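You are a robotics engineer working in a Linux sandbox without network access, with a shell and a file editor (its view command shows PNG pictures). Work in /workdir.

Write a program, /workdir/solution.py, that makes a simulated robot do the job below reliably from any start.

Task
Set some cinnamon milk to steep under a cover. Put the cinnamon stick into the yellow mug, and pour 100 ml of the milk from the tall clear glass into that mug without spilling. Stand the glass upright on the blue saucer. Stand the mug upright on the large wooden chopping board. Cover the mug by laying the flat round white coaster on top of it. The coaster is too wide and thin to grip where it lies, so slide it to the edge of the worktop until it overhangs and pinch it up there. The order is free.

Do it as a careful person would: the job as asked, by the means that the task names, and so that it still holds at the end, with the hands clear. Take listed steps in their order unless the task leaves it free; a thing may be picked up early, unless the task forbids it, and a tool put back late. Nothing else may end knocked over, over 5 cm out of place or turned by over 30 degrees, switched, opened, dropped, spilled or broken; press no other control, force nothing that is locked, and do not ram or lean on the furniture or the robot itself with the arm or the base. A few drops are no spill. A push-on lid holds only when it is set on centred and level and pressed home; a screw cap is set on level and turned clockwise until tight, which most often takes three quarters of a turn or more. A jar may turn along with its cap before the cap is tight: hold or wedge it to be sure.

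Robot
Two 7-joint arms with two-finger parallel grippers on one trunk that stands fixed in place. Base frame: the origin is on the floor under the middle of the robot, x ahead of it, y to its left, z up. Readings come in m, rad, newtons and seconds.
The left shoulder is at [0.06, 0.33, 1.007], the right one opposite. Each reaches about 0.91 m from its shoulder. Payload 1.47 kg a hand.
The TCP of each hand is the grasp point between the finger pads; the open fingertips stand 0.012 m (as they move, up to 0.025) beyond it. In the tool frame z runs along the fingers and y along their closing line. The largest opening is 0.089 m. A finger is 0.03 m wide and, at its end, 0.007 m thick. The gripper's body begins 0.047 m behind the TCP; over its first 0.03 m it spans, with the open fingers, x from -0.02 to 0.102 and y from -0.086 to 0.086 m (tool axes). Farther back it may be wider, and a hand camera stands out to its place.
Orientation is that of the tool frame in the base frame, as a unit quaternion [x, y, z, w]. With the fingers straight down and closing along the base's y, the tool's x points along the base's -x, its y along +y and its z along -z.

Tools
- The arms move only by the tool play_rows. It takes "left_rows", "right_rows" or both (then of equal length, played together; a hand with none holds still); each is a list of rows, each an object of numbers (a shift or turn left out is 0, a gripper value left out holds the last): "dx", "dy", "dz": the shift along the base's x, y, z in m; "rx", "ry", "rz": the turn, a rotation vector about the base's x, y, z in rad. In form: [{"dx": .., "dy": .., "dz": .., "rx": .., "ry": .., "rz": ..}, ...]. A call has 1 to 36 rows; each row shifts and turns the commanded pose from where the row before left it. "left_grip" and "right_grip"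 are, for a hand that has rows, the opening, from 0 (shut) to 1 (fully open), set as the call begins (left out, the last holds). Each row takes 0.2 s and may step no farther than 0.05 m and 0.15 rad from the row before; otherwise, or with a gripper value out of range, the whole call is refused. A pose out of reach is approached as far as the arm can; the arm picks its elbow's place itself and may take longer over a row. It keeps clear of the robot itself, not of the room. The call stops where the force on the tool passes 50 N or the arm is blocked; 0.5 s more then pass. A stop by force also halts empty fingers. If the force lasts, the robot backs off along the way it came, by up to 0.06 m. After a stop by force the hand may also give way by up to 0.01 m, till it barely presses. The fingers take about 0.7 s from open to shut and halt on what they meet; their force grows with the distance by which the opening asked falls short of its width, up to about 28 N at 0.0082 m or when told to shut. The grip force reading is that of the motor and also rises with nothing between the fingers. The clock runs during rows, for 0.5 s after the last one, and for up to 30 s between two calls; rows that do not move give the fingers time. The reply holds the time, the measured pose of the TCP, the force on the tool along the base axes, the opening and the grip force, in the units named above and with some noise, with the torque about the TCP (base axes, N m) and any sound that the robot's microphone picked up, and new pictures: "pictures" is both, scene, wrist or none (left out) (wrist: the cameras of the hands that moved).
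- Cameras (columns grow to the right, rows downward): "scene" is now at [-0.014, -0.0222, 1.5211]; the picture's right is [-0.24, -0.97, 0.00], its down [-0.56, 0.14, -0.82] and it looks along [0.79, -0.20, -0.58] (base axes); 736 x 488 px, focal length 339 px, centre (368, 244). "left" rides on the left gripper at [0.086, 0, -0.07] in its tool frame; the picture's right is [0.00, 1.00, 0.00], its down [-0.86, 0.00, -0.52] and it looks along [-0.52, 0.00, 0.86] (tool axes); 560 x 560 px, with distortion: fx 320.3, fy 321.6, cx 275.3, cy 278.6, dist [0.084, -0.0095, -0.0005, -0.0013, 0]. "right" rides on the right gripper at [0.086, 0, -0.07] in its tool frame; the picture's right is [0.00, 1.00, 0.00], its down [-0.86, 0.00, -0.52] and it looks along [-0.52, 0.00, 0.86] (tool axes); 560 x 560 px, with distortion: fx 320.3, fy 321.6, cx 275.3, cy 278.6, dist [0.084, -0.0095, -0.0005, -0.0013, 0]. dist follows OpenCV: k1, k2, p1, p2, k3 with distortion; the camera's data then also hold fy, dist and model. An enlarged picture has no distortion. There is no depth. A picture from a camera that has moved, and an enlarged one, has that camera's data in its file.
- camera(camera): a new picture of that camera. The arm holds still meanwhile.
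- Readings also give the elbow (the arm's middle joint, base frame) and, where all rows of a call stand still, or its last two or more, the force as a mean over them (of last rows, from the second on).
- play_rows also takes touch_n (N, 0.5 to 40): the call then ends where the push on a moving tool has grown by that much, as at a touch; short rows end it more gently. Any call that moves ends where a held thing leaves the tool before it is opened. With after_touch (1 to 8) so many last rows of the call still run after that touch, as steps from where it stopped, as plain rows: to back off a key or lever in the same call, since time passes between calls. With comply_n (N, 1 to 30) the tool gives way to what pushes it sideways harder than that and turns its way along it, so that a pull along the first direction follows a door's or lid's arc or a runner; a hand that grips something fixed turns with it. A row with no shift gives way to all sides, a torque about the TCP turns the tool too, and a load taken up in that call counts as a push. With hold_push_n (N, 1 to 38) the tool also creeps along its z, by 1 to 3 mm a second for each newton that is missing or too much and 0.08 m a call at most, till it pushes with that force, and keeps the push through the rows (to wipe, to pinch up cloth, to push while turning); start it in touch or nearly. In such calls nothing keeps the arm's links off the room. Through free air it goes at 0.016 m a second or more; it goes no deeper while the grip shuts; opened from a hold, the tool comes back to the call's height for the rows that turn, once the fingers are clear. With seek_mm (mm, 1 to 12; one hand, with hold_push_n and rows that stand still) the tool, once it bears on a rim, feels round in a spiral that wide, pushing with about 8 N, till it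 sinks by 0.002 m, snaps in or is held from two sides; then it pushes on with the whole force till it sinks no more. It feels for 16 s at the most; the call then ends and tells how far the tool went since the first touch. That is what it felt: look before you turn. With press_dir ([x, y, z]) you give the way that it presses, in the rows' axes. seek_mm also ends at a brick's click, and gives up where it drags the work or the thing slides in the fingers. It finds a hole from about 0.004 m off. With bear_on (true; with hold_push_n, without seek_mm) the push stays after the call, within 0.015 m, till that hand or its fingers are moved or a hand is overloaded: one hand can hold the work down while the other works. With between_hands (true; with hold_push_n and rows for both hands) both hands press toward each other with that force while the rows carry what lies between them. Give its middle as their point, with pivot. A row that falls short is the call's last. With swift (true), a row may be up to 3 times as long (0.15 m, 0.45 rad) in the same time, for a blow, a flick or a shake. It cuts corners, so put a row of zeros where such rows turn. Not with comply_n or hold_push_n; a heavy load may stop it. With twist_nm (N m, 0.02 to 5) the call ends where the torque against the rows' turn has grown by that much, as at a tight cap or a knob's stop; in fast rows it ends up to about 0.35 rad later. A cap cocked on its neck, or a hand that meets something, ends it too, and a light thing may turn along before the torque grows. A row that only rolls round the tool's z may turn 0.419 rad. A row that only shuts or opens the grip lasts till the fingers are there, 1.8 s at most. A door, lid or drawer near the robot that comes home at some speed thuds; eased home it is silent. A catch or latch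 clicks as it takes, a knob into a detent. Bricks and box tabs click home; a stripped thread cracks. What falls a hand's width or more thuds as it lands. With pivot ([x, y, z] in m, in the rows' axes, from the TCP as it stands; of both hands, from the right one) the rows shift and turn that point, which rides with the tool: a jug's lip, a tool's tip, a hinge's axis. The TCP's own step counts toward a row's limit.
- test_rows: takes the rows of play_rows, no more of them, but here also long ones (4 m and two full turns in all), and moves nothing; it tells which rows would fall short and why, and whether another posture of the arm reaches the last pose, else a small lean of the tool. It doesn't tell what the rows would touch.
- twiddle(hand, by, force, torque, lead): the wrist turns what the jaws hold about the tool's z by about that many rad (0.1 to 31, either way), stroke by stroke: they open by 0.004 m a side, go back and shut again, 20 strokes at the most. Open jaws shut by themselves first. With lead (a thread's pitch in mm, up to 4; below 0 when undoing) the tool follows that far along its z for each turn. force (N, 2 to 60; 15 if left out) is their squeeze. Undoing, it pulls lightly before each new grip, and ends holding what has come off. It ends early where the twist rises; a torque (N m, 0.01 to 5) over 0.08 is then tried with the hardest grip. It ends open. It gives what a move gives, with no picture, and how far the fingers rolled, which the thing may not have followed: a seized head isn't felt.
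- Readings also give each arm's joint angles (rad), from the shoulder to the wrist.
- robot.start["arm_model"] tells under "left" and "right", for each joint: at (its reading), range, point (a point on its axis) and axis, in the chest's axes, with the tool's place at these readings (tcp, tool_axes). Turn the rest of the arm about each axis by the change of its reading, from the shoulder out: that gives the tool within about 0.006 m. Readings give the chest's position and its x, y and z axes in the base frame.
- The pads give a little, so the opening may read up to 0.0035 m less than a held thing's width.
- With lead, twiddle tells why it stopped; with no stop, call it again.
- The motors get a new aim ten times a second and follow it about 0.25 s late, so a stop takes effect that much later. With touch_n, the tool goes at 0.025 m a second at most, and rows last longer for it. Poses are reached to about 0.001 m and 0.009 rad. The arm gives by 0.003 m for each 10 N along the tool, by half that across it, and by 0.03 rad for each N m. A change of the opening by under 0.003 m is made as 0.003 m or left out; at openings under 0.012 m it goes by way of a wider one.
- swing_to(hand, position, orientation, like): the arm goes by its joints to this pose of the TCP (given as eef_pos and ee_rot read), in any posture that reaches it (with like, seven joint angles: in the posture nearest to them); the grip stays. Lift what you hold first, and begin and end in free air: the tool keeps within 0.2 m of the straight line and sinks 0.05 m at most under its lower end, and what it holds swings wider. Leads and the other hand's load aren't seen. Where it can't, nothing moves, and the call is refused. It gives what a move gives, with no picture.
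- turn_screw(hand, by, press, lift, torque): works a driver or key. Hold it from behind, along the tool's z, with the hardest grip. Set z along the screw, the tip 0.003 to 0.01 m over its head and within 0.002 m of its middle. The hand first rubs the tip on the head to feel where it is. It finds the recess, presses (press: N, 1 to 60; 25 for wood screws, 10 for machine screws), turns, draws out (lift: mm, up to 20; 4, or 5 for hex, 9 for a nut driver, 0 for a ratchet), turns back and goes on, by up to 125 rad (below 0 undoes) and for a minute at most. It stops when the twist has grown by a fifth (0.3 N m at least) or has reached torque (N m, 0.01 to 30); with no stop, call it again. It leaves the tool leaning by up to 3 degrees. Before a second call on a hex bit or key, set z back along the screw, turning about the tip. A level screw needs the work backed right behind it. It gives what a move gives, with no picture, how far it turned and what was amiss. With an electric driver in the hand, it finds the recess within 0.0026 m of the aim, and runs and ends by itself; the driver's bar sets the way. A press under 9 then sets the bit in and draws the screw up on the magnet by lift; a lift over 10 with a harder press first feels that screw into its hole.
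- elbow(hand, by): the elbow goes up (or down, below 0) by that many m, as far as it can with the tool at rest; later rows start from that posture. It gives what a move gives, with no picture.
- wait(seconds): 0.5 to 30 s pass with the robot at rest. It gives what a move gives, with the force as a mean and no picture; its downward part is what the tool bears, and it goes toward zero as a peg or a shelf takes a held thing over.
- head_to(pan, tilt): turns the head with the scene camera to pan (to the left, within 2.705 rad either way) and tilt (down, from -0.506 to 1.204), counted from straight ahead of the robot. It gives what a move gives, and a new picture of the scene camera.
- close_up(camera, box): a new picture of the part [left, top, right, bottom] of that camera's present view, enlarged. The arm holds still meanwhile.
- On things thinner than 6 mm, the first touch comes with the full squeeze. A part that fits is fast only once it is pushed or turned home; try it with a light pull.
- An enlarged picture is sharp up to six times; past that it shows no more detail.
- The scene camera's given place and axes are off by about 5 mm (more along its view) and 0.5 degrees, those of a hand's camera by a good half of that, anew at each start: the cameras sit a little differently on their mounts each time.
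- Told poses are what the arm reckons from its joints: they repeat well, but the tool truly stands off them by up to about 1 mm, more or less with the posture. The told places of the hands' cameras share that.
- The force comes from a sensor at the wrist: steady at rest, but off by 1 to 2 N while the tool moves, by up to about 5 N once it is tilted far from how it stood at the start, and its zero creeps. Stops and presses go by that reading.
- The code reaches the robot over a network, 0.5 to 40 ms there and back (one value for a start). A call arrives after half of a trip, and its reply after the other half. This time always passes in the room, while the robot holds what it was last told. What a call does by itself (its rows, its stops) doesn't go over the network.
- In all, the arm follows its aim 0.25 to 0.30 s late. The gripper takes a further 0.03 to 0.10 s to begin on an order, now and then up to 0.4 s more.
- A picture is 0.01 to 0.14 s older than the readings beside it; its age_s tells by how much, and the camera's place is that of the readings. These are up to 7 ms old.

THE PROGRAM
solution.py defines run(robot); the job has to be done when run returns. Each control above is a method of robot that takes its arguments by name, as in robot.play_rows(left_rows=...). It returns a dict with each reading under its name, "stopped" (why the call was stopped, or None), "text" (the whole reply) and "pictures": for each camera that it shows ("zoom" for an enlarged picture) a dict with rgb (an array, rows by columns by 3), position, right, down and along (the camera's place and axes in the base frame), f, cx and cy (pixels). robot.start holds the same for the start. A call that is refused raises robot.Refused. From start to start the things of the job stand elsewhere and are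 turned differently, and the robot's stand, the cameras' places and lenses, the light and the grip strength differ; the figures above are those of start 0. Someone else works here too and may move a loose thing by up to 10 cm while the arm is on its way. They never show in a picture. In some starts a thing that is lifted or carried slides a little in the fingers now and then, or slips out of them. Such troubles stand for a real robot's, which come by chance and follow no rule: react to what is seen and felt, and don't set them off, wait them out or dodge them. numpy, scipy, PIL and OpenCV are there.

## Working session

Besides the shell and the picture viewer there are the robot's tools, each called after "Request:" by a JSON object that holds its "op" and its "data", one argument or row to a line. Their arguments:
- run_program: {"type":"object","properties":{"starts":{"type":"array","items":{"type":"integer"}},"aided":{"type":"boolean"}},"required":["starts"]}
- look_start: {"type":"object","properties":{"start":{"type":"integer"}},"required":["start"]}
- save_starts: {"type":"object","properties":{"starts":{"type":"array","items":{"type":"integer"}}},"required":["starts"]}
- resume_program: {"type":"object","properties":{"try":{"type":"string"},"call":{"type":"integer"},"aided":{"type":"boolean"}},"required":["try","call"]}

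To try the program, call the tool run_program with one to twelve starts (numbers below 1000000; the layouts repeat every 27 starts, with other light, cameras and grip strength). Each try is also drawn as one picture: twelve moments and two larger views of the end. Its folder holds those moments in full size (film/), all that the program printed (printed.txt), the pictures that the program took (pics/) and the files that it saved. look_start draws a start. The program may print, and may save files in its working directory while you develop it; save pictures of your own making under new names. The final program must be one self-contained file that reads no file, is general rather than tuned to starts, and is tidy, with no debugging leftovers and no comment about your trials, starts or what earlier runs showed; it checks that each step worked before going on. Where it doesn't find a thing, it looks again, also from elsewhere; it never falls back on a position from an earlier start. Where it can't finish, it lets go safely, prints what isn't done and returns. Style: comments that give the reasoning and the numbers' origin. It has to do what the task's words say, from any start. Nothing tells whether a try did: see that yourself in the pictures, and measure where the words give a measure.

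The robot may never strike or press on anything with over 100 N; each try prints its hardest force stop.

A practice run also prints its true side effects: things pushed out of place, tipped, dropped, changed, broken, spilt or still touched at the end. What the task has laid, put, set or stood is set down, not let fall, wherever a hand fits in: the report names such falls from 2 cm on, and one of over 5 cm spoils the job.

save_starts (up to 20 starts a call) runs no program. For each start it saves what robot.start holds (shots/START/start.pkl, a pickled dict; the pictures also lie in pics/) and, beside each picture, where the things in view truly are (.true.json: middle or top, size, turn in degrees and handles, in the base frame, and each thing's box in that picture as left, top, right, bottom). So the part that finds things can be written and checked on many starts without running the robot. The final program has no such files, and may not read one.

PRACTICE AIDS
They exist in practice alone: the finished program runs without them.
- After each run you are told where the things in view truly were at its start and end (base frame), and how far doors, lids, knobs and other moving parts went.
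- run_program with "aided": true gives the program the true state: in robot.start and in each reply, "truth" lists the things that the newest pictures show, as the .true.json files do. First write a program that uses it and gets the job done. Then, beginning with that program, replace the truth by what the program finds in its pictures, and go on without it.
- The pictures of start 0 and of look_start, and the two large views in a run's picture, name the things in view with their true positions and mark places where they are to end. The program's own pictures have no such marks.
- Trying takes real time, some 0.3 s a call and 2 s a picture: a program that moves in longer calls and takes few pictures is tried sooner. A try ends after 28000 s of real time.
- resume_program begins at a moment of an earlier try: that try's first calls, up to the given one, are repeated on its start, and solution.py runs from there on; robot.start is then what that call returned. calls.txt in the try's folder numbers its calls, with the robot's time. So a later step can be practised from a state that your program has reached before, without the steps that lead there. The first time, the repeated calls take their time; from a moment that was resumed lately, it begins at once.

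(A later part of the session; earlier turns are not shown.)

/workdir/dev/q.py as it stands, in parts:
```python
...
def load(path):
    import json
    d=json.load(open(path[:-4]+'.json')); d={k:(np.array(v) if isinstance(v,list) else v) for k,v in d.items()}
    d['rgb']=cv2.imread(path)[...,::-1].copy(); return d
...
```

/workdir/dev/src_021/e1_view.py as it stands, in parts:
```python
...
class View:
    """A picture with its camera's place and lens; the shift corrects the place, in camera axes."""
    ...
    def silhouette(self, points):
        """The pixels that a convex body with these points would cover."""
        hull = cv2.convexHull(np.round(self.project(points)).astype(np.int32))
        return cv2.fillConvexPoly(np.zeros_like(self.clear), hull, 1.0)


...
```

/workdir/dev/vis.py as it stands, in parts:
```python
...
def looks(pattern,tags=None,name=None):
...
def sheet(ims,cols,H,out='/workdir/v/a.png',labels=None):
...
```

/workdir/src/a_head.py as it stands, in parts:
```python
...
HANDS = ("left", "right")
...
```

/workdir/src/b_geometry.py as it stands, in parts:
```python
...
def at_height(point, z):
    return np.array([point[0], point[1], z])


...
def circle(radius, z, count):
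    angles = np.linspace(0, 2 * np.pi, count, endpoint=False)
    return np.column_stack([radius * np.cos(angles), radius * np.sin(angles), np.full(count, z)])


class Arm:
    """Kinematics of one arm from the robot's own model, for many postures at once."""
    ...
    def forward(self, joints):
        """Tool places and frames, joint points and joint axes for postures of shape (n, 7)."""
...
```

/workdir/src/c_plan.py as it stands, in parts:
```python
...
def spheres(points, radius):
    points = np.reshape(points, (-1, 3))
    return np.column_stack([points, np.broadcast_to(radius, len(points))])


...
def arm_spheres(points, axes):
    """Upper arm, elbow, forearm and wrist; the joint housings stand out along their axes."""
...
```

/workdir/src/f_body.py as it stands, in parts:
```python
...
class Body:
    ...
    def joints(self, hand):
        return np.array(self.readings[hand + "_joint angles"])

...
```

```bash
cd /workdir; for s in 5 6 9; do echo "=== $s"; grep -v "^  sight\|^PIC\|^shift" runs/027_start$s/trace.txt | cut -c1-260; done
```

```text
=== 5
edge 45.0 0.4634 0.3154
begin left 0.1104 [-0.5768 -0.1913  0.2182  1.9668  1.0039  0.9362 -1.3683] 1
begin right 0.0485 [ 0.2341  0.515   0.6828  1.3158 -0.6059  0.4831  0.3476] 1
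begin right 0.0833 [ 0.5312  0.3029 -0.0959  1.4145 -0.8438  0.8507  1.1817] 1
begin left 0.0919 [-0.9881 -0.6199  0.6414  2.2524 -0.4331  0.7255  1.0339] 1
STEP mug_to_board 46.9
begin left 2.2627 [-0.2211 -0.1015  0.0026  2.1037  1.7652  0.8216 -2.0162] 1
grip mug 0.078 24.1
  seat mug 0.9787 [-0.0005 -0.0003 -0.0001] -0.4151
  seat mug 0.9815 [-0.  0.  0.] -0.0245
convey mug False 79.3 [0.0, 0.1, -2.8] 24.2
  seat mug 0.9469 [ 0.0002 -0.     -0.    ] 0.1075
stood mug [ 0.     -0.0007  0.0001] [0.1, -0.1, -0.6]
STEP stick_to_mug 92.6
begin left 1.3098 [ 0.1726 -0.0619 -0.8371  1.6623  0.6087  1.6289 -1.727 ] 1
stick touch [0.0002 0.0003 0.0008] [0.2, 0.2, 0.3]
grip stick 0.0117 28.1
stick in False [ 0.0001  0.0005 -0.0002] [-0.1, 0.0, 0.0]
STEP pour_milk 128.1
NOWAY
STEP glass_to_saucer 128.1
NOWAY
STEP slide_coaster 128.1
begin left 1.1986 [-0.1808 -0.1723  0.3581  1.6574  0.0603  1.6458 -0.0541] 1
  edge 0.4759 0.138
press [ 0.0003 -0.001  -0.    ] [-0.6, 0.1, 0.6]
drawn None [ 0.0022  0.001  -0.0001] [3.0, 2.5, 6.6]
begin left 0.0649 [-0.2973 -1.0602  0.4076  2.5759  0.8438  0.7272 -0.6128] 1
STEP pour_milk 165.2
NOWAY
STEP glass_to_saucer 165.2
NOWAY
begin left 3.062 [-0.6202  0.611   1.0948  1.367  -0.9708  0.5825  0.5355] 1
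begin left 0.0814 [-0.0258  0.1876  0.7529  1.6031 -1.0644  0.9485  1.3175] 1
begin left 0.0704 [ 0.4994 -1.0668 -0.6842  2.41   -1.2542  0.9332  0.8475] 1
STEP pour_milk 211.6
NOWAY
STEP glass_to_saucer 211.6
NOWAY
END 227.9 cpu 62.2093 {'board': [0.9144, 0.0943, 0.91], 'saucer': [1.0324, -0.1069, 0.91], 'mug': [0.8051, 0.0646, 0.928], 'glass': [0.5675, 0.672, 0.91], 'coaster': [0.5706, 0.1403, 0.91]}
=== 6
edge -45.0 0.4654 0.391
begin left 0.0462 [ 0.4586  0.5765  0.6995  1.2329 -0.6513  0.5205  0.3543] 1
begin right 0.0991 [-0.4532 -0.9228  0.2131  2.5962  0.4257  0.5185 -0.3112] 1
begin left 0.0927 [-0.6096  0.3549  0.9487  1.5259  0.5014  0.71   -1.0301] 1
STEP mug_to_board 44.0
begin right 2.455 [ 0.2256 -0.2709 -0.0302  2.1995 -1.4374  0.7808  1.7336] 1
grip mug 0.078 24.2
  seat mug 1.0 [ 0.0029 -0.0002 -0.0021] -0.6832
  seat mug 1.0 [-0.0043  0.0001 -0.0207] 0.0528
TROUBLE the mug has slid in the fingers 71.5
  seat mug 1.0 [ 0. -0. -0.] -0.0087
convey mug True 73.1 [-1.3, 0.2, -3.2] 23.6
  seat mug 1.0 [-0.0008 -0.      0.0003] -0.448
convey mug False 78.7 [-1.5, 0.5, -2.8] 23.2
  seat mug 1.0 [-0.0005  0.     -0.0046] -0.0312
stood mug [ 0.0008 -0.0009 -0.0014] [-1.6, 0.2, -2.9]
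begin left 0.0881 [-0.2862  0.4763  0.8833  1.3772  0.3634  0.7172 -0.9393] 1
STEP mug_to_board 109.3
begin right 2.2563 [-0.4539  0.1631  1.0195  1.7756 -1.3262  1.6443  1.9068] 1
grip mug 0.0783 25.8
  seat mug 1.0 [ 0.0025  0.     -0.0021] -0.3437
  seat mug 1.0 [-0.      0.      0.0001] -0.0057
convey mug False 183.8 [0.7, -1.8, -5.4] 25.4
  seat mug 1.0 [-0.0026 -0.0002 -0.0026] -1.8699
convey mug False 189.7 [0.4, -1.1, -5.4] 25.1
  seat mug 1.0 [-0.0001 -0.      0.    ] -0.0651
TROUBLE the mug met nothing to stand on 197.2
  seat mug 1.0 [ 0.0001  0.     -0.0001] 0.0197
convey mug False 201.0 [0.2, -1.5, -5.6] 25.1
  seat mug 1.0 [0. 0. 0.] 0.0117
  seat mug 1.0 [-0.0001 -0.      0.    ] -0.0406
convey mug False 208.8 [0.1, -1.2, -5.6] 25.0
  seat mug 1.0 [ 0.0001  0.     -0.0001] 0.0252
  seat mug 1.0 [-0.      0.      0.0001] -0.0098
convey mug False 216.6 [-0.1, -1.4, -5.7] 25.0
  seat mug 1.0 [ 0.0001 -0.     -0.0001] 0.0106
  seat mug 1.0 [-0.0001  0.      0.0001] -0.0218
convey mug False 224.4 [0.2, -1.5, -5.5] 25.3
  seat mug 1.0 [-0. -0.  0.] -0.013
begin left 0.0878 [-0.284   0.4772  0.8829  1.376   0.3625  0.7173 -0.9387] 1
begin left 0.06 [ 0.6727  0.3933  0.281   1.4094 -0.2271  0.3975  0.1409] 1
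begin left 0.1081 [-0.5651  0.7204  1.6399  1.7038 -0.262   0.6327 -0.5687] 2
begin left 0.0523 [ 0.4115  0.9126  1.146   0.8992 -1.1613  0.7891  0.4257] 1
begin left 0.0793 [ 0.291   1.1098  1.6794  1.1527 -0.8849  0.9247 -0.3488] 1
begin right 0.0989 [-0.7618 -0.8311 -0.3883  2.4212  0.5569  0.9489 -1.1391] 1
begin right 0.0768 [-0.1591 -0.127   0.128   1.91    0.9713  0.8986 -1.3414] 1
begin right 0.0607 [-0.2626  0.2242  0.1065  1.5164  0.8691  0.8449 -1.2154] 1
begin right 0.1282 [-0.5022 -1.6558 -0.1073  2.6822 -0.845   1.4438  0.7616] 1
begin right 0.0626 [-2.6204 -0.7836  0.5617  2.162  -1.9517 -1.1081  2.08  ] 1
begin left 0.0705 [-0.707   0.5527  1.2753  1.5428 -1.0217  0.5595  0.6069] 1
begin right 1.2646 [-0.5658  0.6293  1.0994  1.346  -0.987   0.595   0.536 ] 1
begin right 0.0862 [-0.7409 -1.1212 -0.642   2.4479 -1.2405  0.9735  0.8448] 1
begin right 0.0371 [-0.2248 -0.8007 -1.002   2.1241 -1.3107  0.7659  0.846 ] 1
STEP glass_to_saucer 337.9
begin left 0.5953 [-0.274   0.543   1.028   1.5152 -1.7462  0.6098  1.4562] 1
gauge 146.5038 0.7224
grip glass 0.0579 25.7
  seat glass 0.5698 [ 0.0042  0.0006 -0.0011] 0.0
  seat glass 0.6188 [-0.0001 -0.     -0.    ] 0.0
convey glass False 370.1 [0.9, 2.7, -6.3] 26.2
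  seat glass 0.6319 [-0.  0. -0.] 0.0
stood glass [ 0.0003 -0.0003  0.0009] [1.3, 2.3, -4.6]
gauge 146.2552 0.6574
begin left 0.0881 [-0.275   0.4844  0.8793  1.3662  0.3549  0.7187 -0.9337] 1
begin left 0.0603 [ 0.6727  0.3933  0.281   1.4094 -0.2271  0.3975  0.1409] 1
begin left 0.1072 [-0.5651  0.7204  1.6399  1.7038 -0.262   0.6327 -0.5687] 2
begin left 0.0518 [ 0.4115  0.9126  1.146   0.8992 -1.1613  0.7891  0.4257] 1
begin left 0.0788 [ 0.291   1.1098  1.6794  1.1527 -0.8849  0.9247 -0.3488] 1
begin right 0.0989 [-0.7618 -0.8311 -0.3883  2.4212  0.5569  0.9489 -1.1391] 1
begin right 0.0768 [-0.1591 -0.127   0.128   1.91    0.9713  0.8986 -1.3414] 1
begin right 0.0611 [-0.2626  0.2242  0.1065  1.5164  0.8691  0.8449 -1.2154] 1
begin right 0.1282 [-0.5022 -1.6558 -0.1073  2.6822 -0.845   1.4438  0.7616] 1
begin right 0.0622 [-2.6204 -0.7836  0.5617  2.162  -1.9517 -1.1081  2.08  ] 1
begin left 0.0691 [-0.707   0.5527  1.2753  1.5428 -1.0217  0.5595  0.6069] 1
begin right 1.2648 [-0.5658  0.6293  1.0994  1.346  -0.987   0.595   0.536 ] 1
begin right 0.0862 [-0.7409 -1.1212 -0.642   2.4479 -1.2405  0.9735  0.8448] 1
begin right 0.0373 [-0.2248 -0.8007 -1.002   2.1241 -1.3107  0.7659  0.846 ] 1
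END 486.1 cpu 54.4127 {'board': [-0.1375, -1.3474, 0.91], 'saucer': [0.7549, -0.175, 0.91], 'mug': [0.6339, -0.3944, 0.91], 'glass': [0.7563, -0.1741, 0.915], 'coaster': [0.5688, -0.2337, 0.91], 'stick': [0.7122, -0.2889, 0.91]}
=== 9
edge 0.0 0.4713 0.5369
begin left 0.1035 [-0.216  -0.2285  0.5808  1.9853 -0.7968  0.7981  1.256 ] 1
begin right 0.0545 [-0.0194  0.5697  1.0133  1.376  -0.8865  0.5462  0.5011] 1
STEP mug_to_board 33.9
begin left 1.3606 [-0.3173  0.0321  0.7551  1.8963 -1.4539  0.7321  1.7101] 1
grip mug 0.0779 23.9
  seat mug 1.0 [ 0.0004  0.0002 -0.0019] 0.0025
  seat mug 1.0 [ 0.0001 -0.     -0.0001] 0.0509
convey mug False 71.6 [0.5, 0.3, -3.5] 24.1
  seat mug 1.0 [-0.0001  0.      0.0001] -0.023
stood mug [ 0.0005 -0.0006 -0.0014] [1.0, 0.4, -0.5]
STEP stick_to_mug 83.2
begin left 2.266 [ 0.1018 -0.1041 -0.0429  1.5904 -0.0318  1.7001  2.597 ] 1
stick touch [-0.0002 -0.0002  0.0002] [-0.4, -0.1, 0.6]
grip stick 0.0115 27.7
stick in False [-0.0001  0.0003 -0.0001] [-0.4, -0.1, -0.3]
STEP mug_to_board 118.7
begin right 1.3688 [ 0.8257 -0.2206 -0.0224  2.2254 -1.7516  0.8552  2.0113] 1
grip mug 0.0769 24.8
  seat mug 1.0 [ 0.0047  0.0002 -0.0009] -0.7802
  seat mug 1.0 [ 0. -0. -0.] 0.0015
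convey mug False 149.6 [0.1, -0.1, -3.7] 25.5
  seat mug 1.0 [-0.0001  0.      0.    ] -0.0119
stood mug [-0.0001 -0.0001 -0.0008] [0.2, -0.4, -3.7]
STEP pour_milk 162.9
begin left 1.9062 [-0.6975 -0.4158  0.1197  2.3223  1.4434  0.8682 -1.7255] 1
gauge 155.7905 0.7977
grip glass 0.0567 24.1
  seat glass 0.7654 [-0.0017  0.0003 -0.0002] 0.0
  seat glass 0.7085 [-0.      0.      0.0002] 0.0
convey glass False 207.1 [-0.5, -0.1, -3.9] 24.8
  seat glass 0.9374 [-0.     -0.     -0.0002] 0.0
  seat glass 0.6864 [-0.0003  0.0001  0.0003] 0.0
tilt 76.5596 77.0371
tilt 78.0596 77.9854 keep 55.7905 slant -28.0
  seat glass 0.9582 [-0.0008  0.0003 -0.    ] 0.0
convey glass False 257.1 [0.1, 0.1, -3.1] 25.1
  seat glass 0.7857 [0.0038 0.     0.    ] 1.5369
stood glass [ 0.0004 -0.      0.0012] [0.4, 0.0, -1.8]
gauge 61.2553 0.8166
STEP slide_coaster 269.0
NOWAY
begin left 0.0629 [-1.5962 -0.8575  0.8446  2.2571  1.2557  0.775  -0.8376] 1
begin left 0.0765 [-1.0665 -0.5303  0.8172  2.0492  1.3435  1.3487 -1.5252] 1
STEP slide_coaster 295.3
NOWAY
END 303.1 cpu 37.5087 {'board': [0.7162, -0.0502, 0.91], 'saucer': [0.6728, 0.6146, 0.91], 'mug': [0.6372, 0.0296, 0.928], 'glass': [0.6709, 0.6125, 0.915], 'coaster': [0.5607, 0.191, 0.91]}
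```

```bash
cd /workdir; echo 5; grep "sight saucer\|^STEP\|^PIC" runs/027_start5/trace.txt | head -40 | cut -c1-110; echo 6;  grep "sight board\|^STEP\|^PIC\|TROU" runs/027_start6/trace.txt | grep -B1 "sight board\|STEP\|TROU" | grep -v "^--" | head -60 | cut -c1-130; echo 9; grep "sight board\|^STEP\|^PIC\|TROU" runs/027_start9/trace.txt | grep -B1 "sight board\|STEP\|TROU" | grep -v "^--" | head -60 | cut -c1-130
```

```text
5
PIC 1 scene survey/survey t=11.2
PIC 2 zoom survey/survey t=11.2
PIC 3 scene survey/survey t=12.6
PIC 4 zoom survey/survey t=12.6
PIC 5 scene survey/survey t=14.1
PIC 6 zoom survey/survey t=14.1
PIC 7 scene survey/survey t=15.4
PIC 8 zoom survey/survey t=15.4
  sight saucer 0.311 0.031 [ 0.8868 -0.1801  0.    ] 0.91
  sight saucer 0.0192 0.0182 [0.3364 0.4001 0.    ] 0.91
  sight saucer -0.0 0.0176 [0.3906 0.2513 0.    ] 0.91
  sight saucer 0.0 0.0177 [0.1078 0.5341 0.    ] 0.91
PIC 9 left survey/look_out/look_round/hand_views t=25.1
  sight saucer 0.2096 0.01 [ 0.8362 -0.1537  0.    ] 0.91
PIC 10 right survey/look_out/look_round/hand_views t=34.0
  sight saucer -0.0265 0.0066 [ 0.8621 -0.1558  0.    ] 0.928
PIC 11 right survey/look_out/look_round/hand_views t=39.3
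  sight saucer 0.3903 0.0058 [ 1.0833 -0.1777  0.    ] 0.91
PIC 12 left survey/look_out/look_round/hand_views t=46.9
STEP mug_to_board 46.9
PIC 13 left advance/mug_to_board/pick_vessel/reach/look_round/hand_views t=55.0
  sight saucer 0.4734 0.0131 [ 1.181  -0.0268  0.    ] 0.91
PIC 14 left advance/mug_to_board/pick_vessel/reach/find/look_at/hand_views t=58.5
  sight saucer -0.0 0.0229 [ 1.181  -0.0268  0.    ] 0.91
PIC 15 left advance/mug_to_board/pick_vessel/regard/seat/hand_views t=66.5
PIC 16 left advance/mug_to_board/pick_vessel/secure/regard/seat/hand_views t=67.8
PIC 17 left advance/mug_to_board/deliver/convey/secure/regard/seat/hand_views t=79.3
PIC 18 left advance/mug_to_board/deliver/moved/look_at/hand_views t=79.3
PIC 19 scene advance/mug_to_board/deliver/moved/look_at t=81.5
PIC 20 zoom advance/mug_to_board/deliver/moved/look_at t=81.5
PIC 21 left advance/mug_to_board/deliver/stand/find/look_at/hand_views t=90.4
  sight saucer 0.3304 0.0114 [ 1.1338 -0.0345  0.    ] 0.91
STEP stick_to_mug 92.6
PIC 22 left advance/stick_to_mug/reach/look_round/hand_views t=97.0
PIC 23 left advance/stick_to_mug/reach/find/look_at/hand_views t=99.9
PIC 24 left advance/stick_to_mug/moved/look_at/hand_views t=116.2
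PIC 25 left advance/stick_to_mug/look_round/hand_views t=125.9
  sight saucer 0.2261 0.0089 [ 1.0495 -0.0545  0.    ] 0.91
STEP pour_milk 128.1
STEP glass_to_saucer 128.1
6
PIC 8 zoom survey/survey t=17.0
  sight board 0.7369 0.0351 [-0.2224 -1.0998  0.    ] 0.91
  sight board 0.4824 0.0227 [ 0.4529 -0.5093  0.    ] 0.91
  sight board 0.5713 0.0235 [ 0.4458 -0.5586  0.    ] 0.91
  sight board 0.2449 0.0337 [ 0.8382 -0.4988  0.    ] 0.91
PIC 11 left survey/look_out/look_round/hand_views t=44.0
STEP mug_to_board 44.0
PIC 15 right advance/mug_to_board/pick_vessel/secure/regard/seat/hand_views t=71.5
TROUBLE the mug has slid in the fingers 71.5
PIC 27 zoom survey/survey t=101.5
  sight board 0.7315 0.0351 [-0.2224 -1.0998  0.    ] 0.91
  sight board 0.3879 0.0229 [ 0.467  -0.5025  0.    ] 0.91
  sight board 0.4517 0.0231 [ 0.4246 -0.5589  0.    ] 0.91
  sight board 0.0762 0.0313 [ 0.7254 -0.5613  0.    ] 0.91
PIC 28 left survey/look_out/look_round/hand_views t=109.3
STEP mug_to_board 109.3
PIC 34 right advance/mug_to_board/deliver/moved/look_at/hand_views t=183.8
  sight board 0.7393 0.0047 [-0.4348 -1.0924  0.    ] 0.91
PIC 36 right advance/mug_to_board/deliver/moved/look_at/hand_views t=189.7
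  sight board 0.4984 0.0044 [-0.5096 -1.1657  0.    ] 0.91
PIC 38 zoom advance/mug_to_board/deliver/moved/look_at t=192.3
  sight board 0.4601 0.0363 [-0.4386 -1.0958  0.    ] 0.91
TROUBLE the mug met nothing to stand on 197.2
PIC 54 zoom survey/survey t=254.8
  sight board 0.6488 0.0353 [-0.226  -1.1033  0.    ] 0.91
  sight board 0.4729 0.0226 [ 0.4352 -0.5271  0.    ] 0.91
  sight board 0.4705 0.0231 [ 0.4175 -0.566   0.    ] 0.91
  sight board -0.0795 0.0485 [1.2342 0.3568 0.    ] 0.91
PIC 63 right survey/look_out/look_round/hand_views t=307.0
  sight board 0.739 0.0096 [-0.0457 -1.121   0.    ] 0.91
PIC 64 right survey/look_out/look_round/hand_views t=310.8
  sight board 0.8665 0.0093 [ 0.0568 -1.2589  0.    ] 0.91
PIC 67 right survey/look_out/look_round/hand_views t=334.1
  sight board 0.7429 0.0091 [-0.1518 -1.2837  0.    ] 0.91
PIC 68 right survey/look_out/look_round/hand_views t=337.9
  sight board 0.6437 0.0083 [-0.1341 -1.3509  0.    ] 0.91
STEP glass_to_saucer 337.9
PIC 85 zoom survey/survey t=393.1
  sight board 0.657 0.0353 [-0.226  -1.1034  0.    ] 0.91
  sight board 0.4708 0.0228 [ 0.4386 -0.5306  0.    ] 0.91
  sight board 0.4797 0.0231 [ 0.4174 -0.566   0.    ] 0.91
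  sight board -0.0797 0.043 [1.0963 0.424  0.    ] 0.91
PIC 94 right survey/look_out/look_round/hand_views t=450.5
  sight board 0.7322 0.0096 [-0.0457 -1.1211  0.    ] 0.91
PIC 95 right survey/look_out/look_round/hand_views t=454.5
  sight board 0.8623 0.0093 [ 0.0463 -1.2554  0.    ] 0.91
PIC 98 right survey/look_out/look_round/hand_views t=478.2
  sight board 0.7357 0.0091 [-0.1553 -1.2802  0.    ] 0.91
PIC 99 right survey/look_out/look_round/hand_views t=482.1
  sight board 0.6432 0.0082 [-0.1375 -1.3474  0.    ] 0.91
9
PIC 8 zoom survey/survey t=14.9
  sight board 0.4228 0.0389 [ 0.6813 -0.9     0.    ] 0.91
  sight board 0.5879 0.0249 [ 0.7213 -0.0899  0.    ] 0.91
  sight board 0.7605 0.0251 [ 0.7213 -0.0901  0.    ] 0.91
  sight board 0.0998 0.0354 [0.9873 0.1296 0.    ] 0.91
PIC 10 right survey/look_out/look_round/hand_views t=33.9
STEP mug_to_board 33.9
PIC 16 left advance/mug_to_board/deliver/moved/look_at/hand_views t=71.6
  sight board 0.8643 0.0031 [ 0.726  -0.0755  0.    ] 0.91
PIC 17 left advance/mug_to_board/deliver/stand/find/look_at/hand_views t=81.0
  sight board 0.8959 0.0042 [ 0.7262 -0.0802  0.    ] 0.91
STEP stick_to_mug 83.2
PIC 21 left advance/stick_to_mug/look_round/hand_views t=117.0
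  sight board 0.6116 0.0064 [ 0.6963 -0.1801  0.    ] 0.91
STEP mug_to_board 118.7
PIC 22 right advance/mug_to_board/pick_vessel/reach/look_round/hand_views t=131.8
  sight board 0.6799 0.0042 [ 0.7162 -0.0502  0.    ] 0.91
PIC 23 right advance/mug_to_board/pick_vessel/reach/find/look_at/hand_views t=135.6
  sight board 0.7187 0.0047 [ 0.7162 -0.0802  0.    ] 0.91
PIC 27 right advance/mug_to_board/deliver/moved/look_at/hand_views t=149.6
  sight board 0.4896 0.0034 [ 0.7166 -0.0505  0.    ] 0.91
PIC 29 zoom advance/mug_to_board/deliver/moved/look_at t=151.5
  sight board 0.2248 0.0248 [ 0.7212 -0.0653  0.    ] 0.91
PIC 30 right advance/mug_to_board/deliver/stand/find/look_at/hand_views t=160.5
  sight board 0.6883 0.0047 [ 0.7162 -0.0505  0.    ] 0.91
STEP pour_milk 162.9
PIC 44 left advance/pour_milk/deliver/stand/gauge/gauge/hand_views t=266.6
STEP slide_coaster 269.0
PIC 52 zoom survey/survey t=281.3
  sight board 0.3287 0.0377 [ 0.6563 -0.885   0.    ] 0.91
  sight board 0.4799 0.0249 [ 0.7212 -0.0849  0.    ] 0.91
  sight board 0.6523 0.0251 [ 0.7213 -0.0898  0.    ] 0.91
  sight board -0.0897 0.0504 [0.7413 1.145  0.    ] 0.91
PIC 54 left survey/look_out/look_round/hand_views t=295.3
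  sight board 0.7895 0.0051 [ 0.7166 -0.0802  0.    ] 0.91
STEP slide_coaster 295.3
```

```bash
cd /workdir/dev; export OMP_NUM_THREADS=1; cat > t34.py <<'E'
exec(open('vis.py').read())
want=sys.argv[2:]; ims={}
for run in sorted({w.split(':')[0] for w in want}):
    for r in looks(run.replace('_','_start')):
        if r['id'] in want: ims[r['id']]=r['pic']['rgb']
sheet([ims[w] for w in want],int(sys.argv[1]),400,labels=want)
E
python t34.py 3 027_5:3 027_5:5 027_5:7 027_5:6 027_5:8 027_5:11 027_6:1 027_6:3 027_6:5 027_9:21 027_9:22 027_9:27
```

```text
(no output)
```

View /workdir/v/a.png

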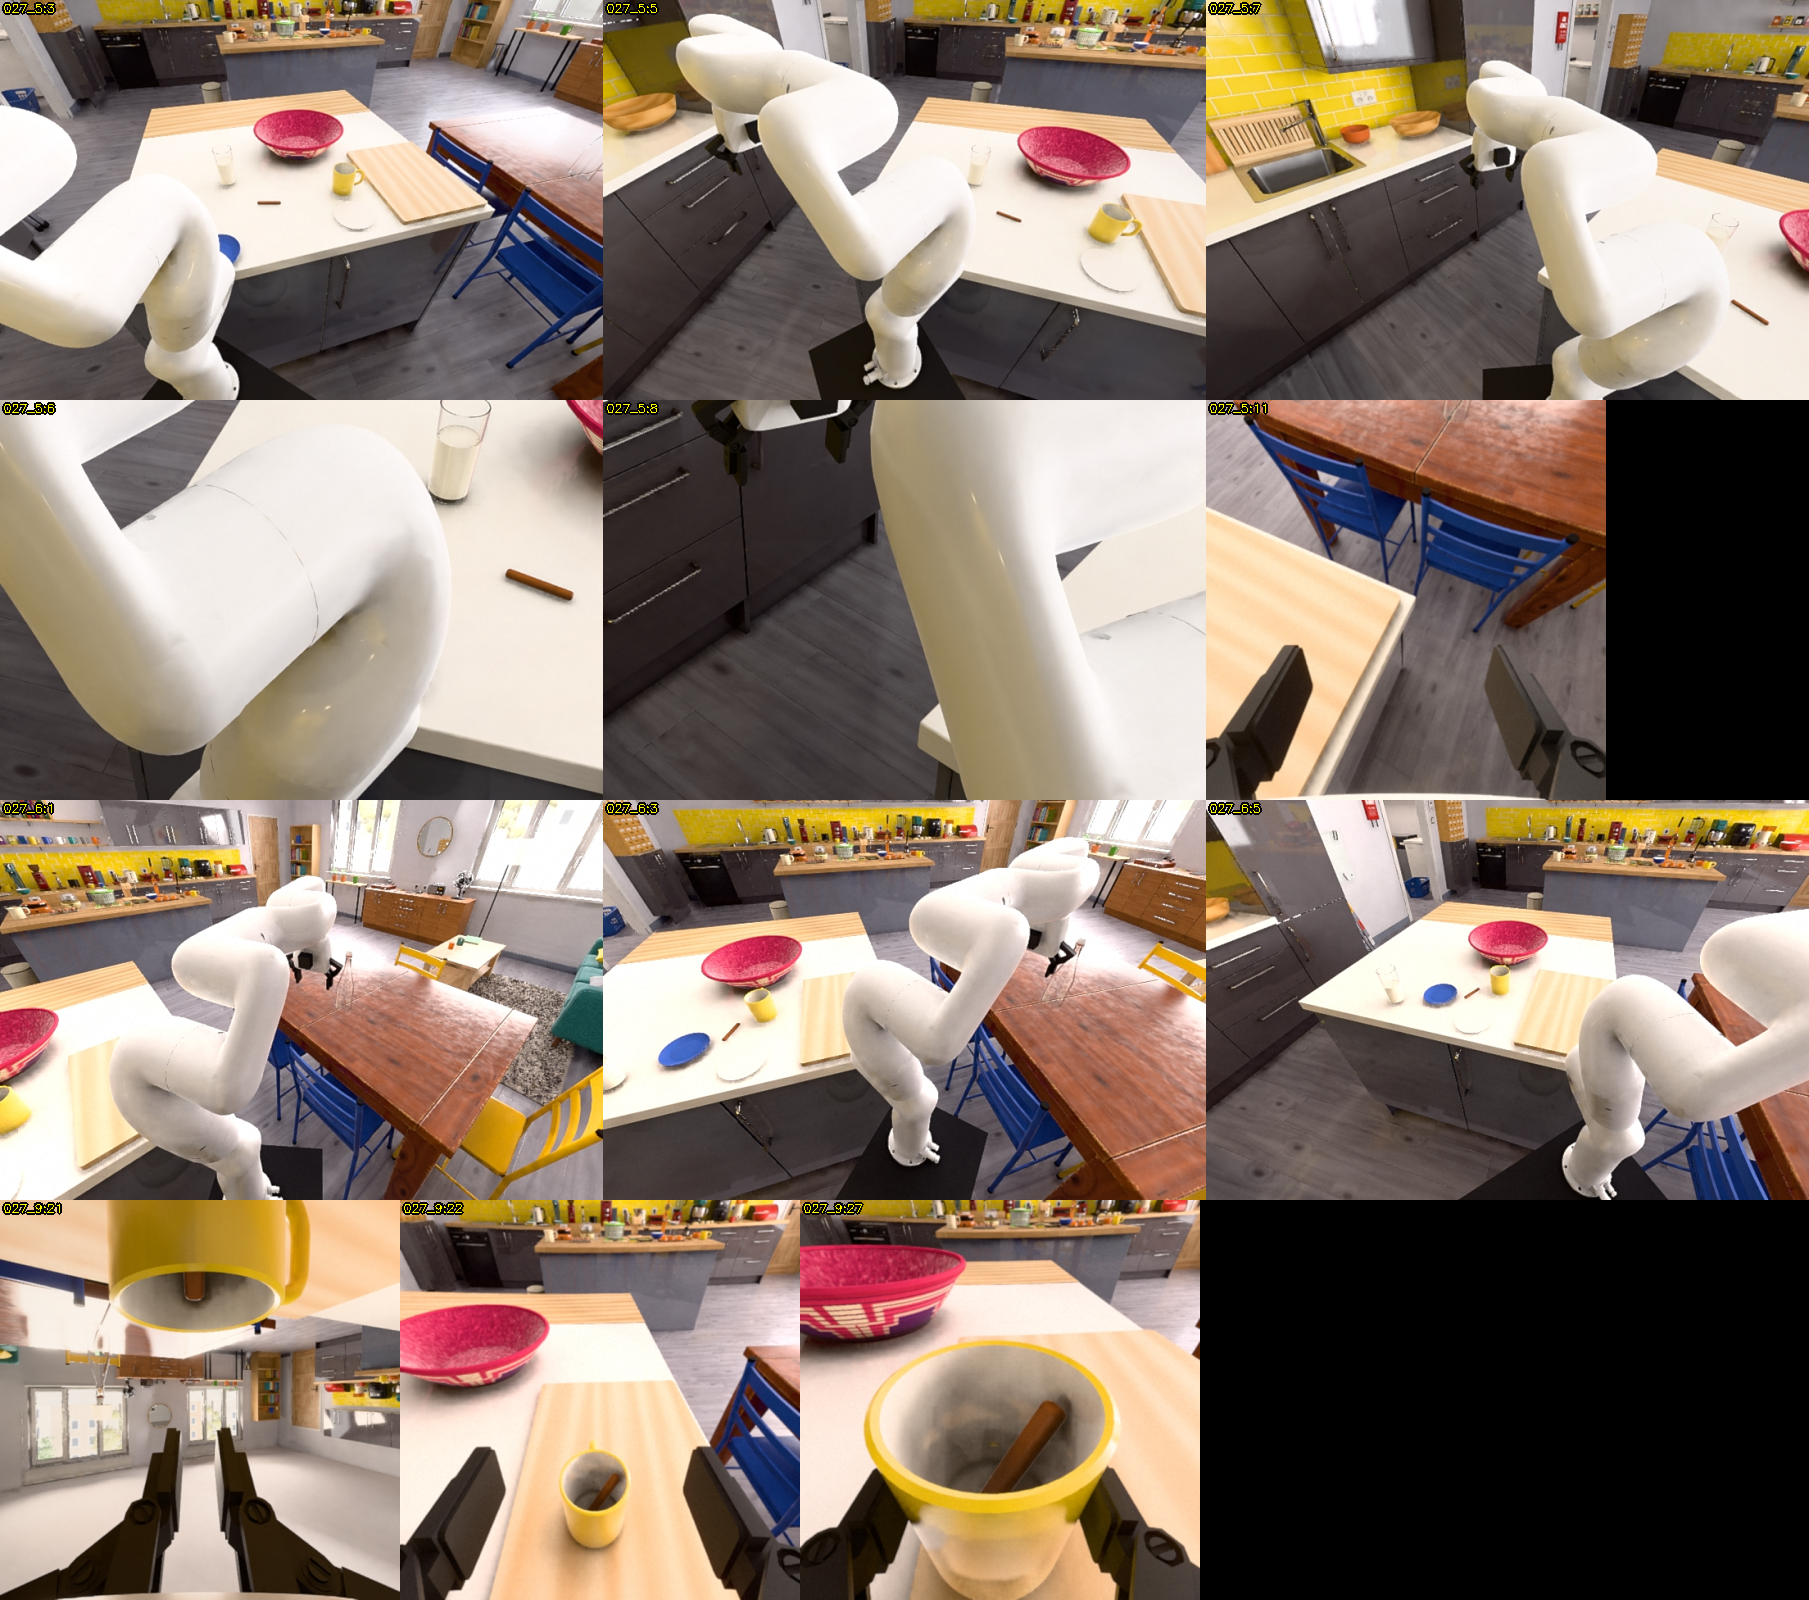

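```bash
cd /workdir/dev; export OMP_NUM_THREADS=1; cat t17.py | head -60; cat > t35.py <<'E'
exec(open('vis.py').read())
def hide(view,arm,joints):
    place,_,points,axes=arm.forward(joints[None]); centres,radii=arm_spheres(points,axes)
    chain=np.vstack([at_height(arm.shoulder,0.8),points[0,1:6],place])
    balls=np.vstack([spheres(centres[0],radii),spheres(np.linspace(chain[:-1],chain[1:],6),0.075)])
    for ball in balls:
        if (ball[:3]-view.position)@view.axes[2]>ball[3]:
            view.clear*=1-view.silhouette(ball[:3]+ball[3]*circle(1,0,12)@np.linalg.svd((ball[:3]-view.position)[None])[2][[1,2,0]])
ims=[];lab=[]
for run in('027_start5','027_start6','027_start9'):
    st=pickle.load(open('/workdir/shots/%s/start.pkl'%run.split('start')[1],'rb')); arms={h:Arm(st,h) for h in HANDS}; n=0
    for r in looks(run):
        if r['cam']=='scene' and (n<4 or r['tag']=='look_at') and n<5:
            n+=1; v=View(r['pic']); t=time.time()
            for h in HANDS: hide(v,arms[h],r['joints'][h])
            ims.append(v.rgb*(0.5+0.5*v.clear[...,None]*(1,1,1))); lab.append(r['id']+' %.2f'%(time.time()-t))
sheet(ims,4,300,labels=lab)
E
python t35.py
```

```text
# head tiles
from vis import *
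import collections
out=collections.defaultdict(list)
for f in sorted(glob.glob('../runs/01[23]_start*/survey.pkl')):
    s=int(f.split('start')[1].split('/')[0]); pics,_=pickle.load(open(f,'rb'))
    if len(pics)<5: continue
    sc,T=true_scene(s); e=Eyes.__new__(Eyes); e.scene=sc; e.doubts={}
    for n in sys.argv[1:] or FINDERS:
        G=(0,0);B=0
        for k,p,w in((0.28,pics[2],pics[1]),(0.66,pics[4],pics[3])):
            m=T['board'].foot+k*sc.leftward-0.03*sc.inward; fi=FINDERS[n]._replace(least=0.05)
            g=e.sight(View(w),n,m,(0.3,0.55),fi) if n=='board' else e.sight(View(p),n,m,(0.3,0.3),fi)
            if g and flat(g.thing.foot-T[n].foot)<0.04:
                G=max(G,(g.score,flat(g.thing.foot-T[n].foot)*1000))
            elif g: B=max(B,g.score)
        out[n].append((s,G[0],G[1],B))
for n,l in out.items(): print(n,FINDERS[n].least,' '.join('%d:%.2f(%.0f)/%.2f'%x for x in l))
```

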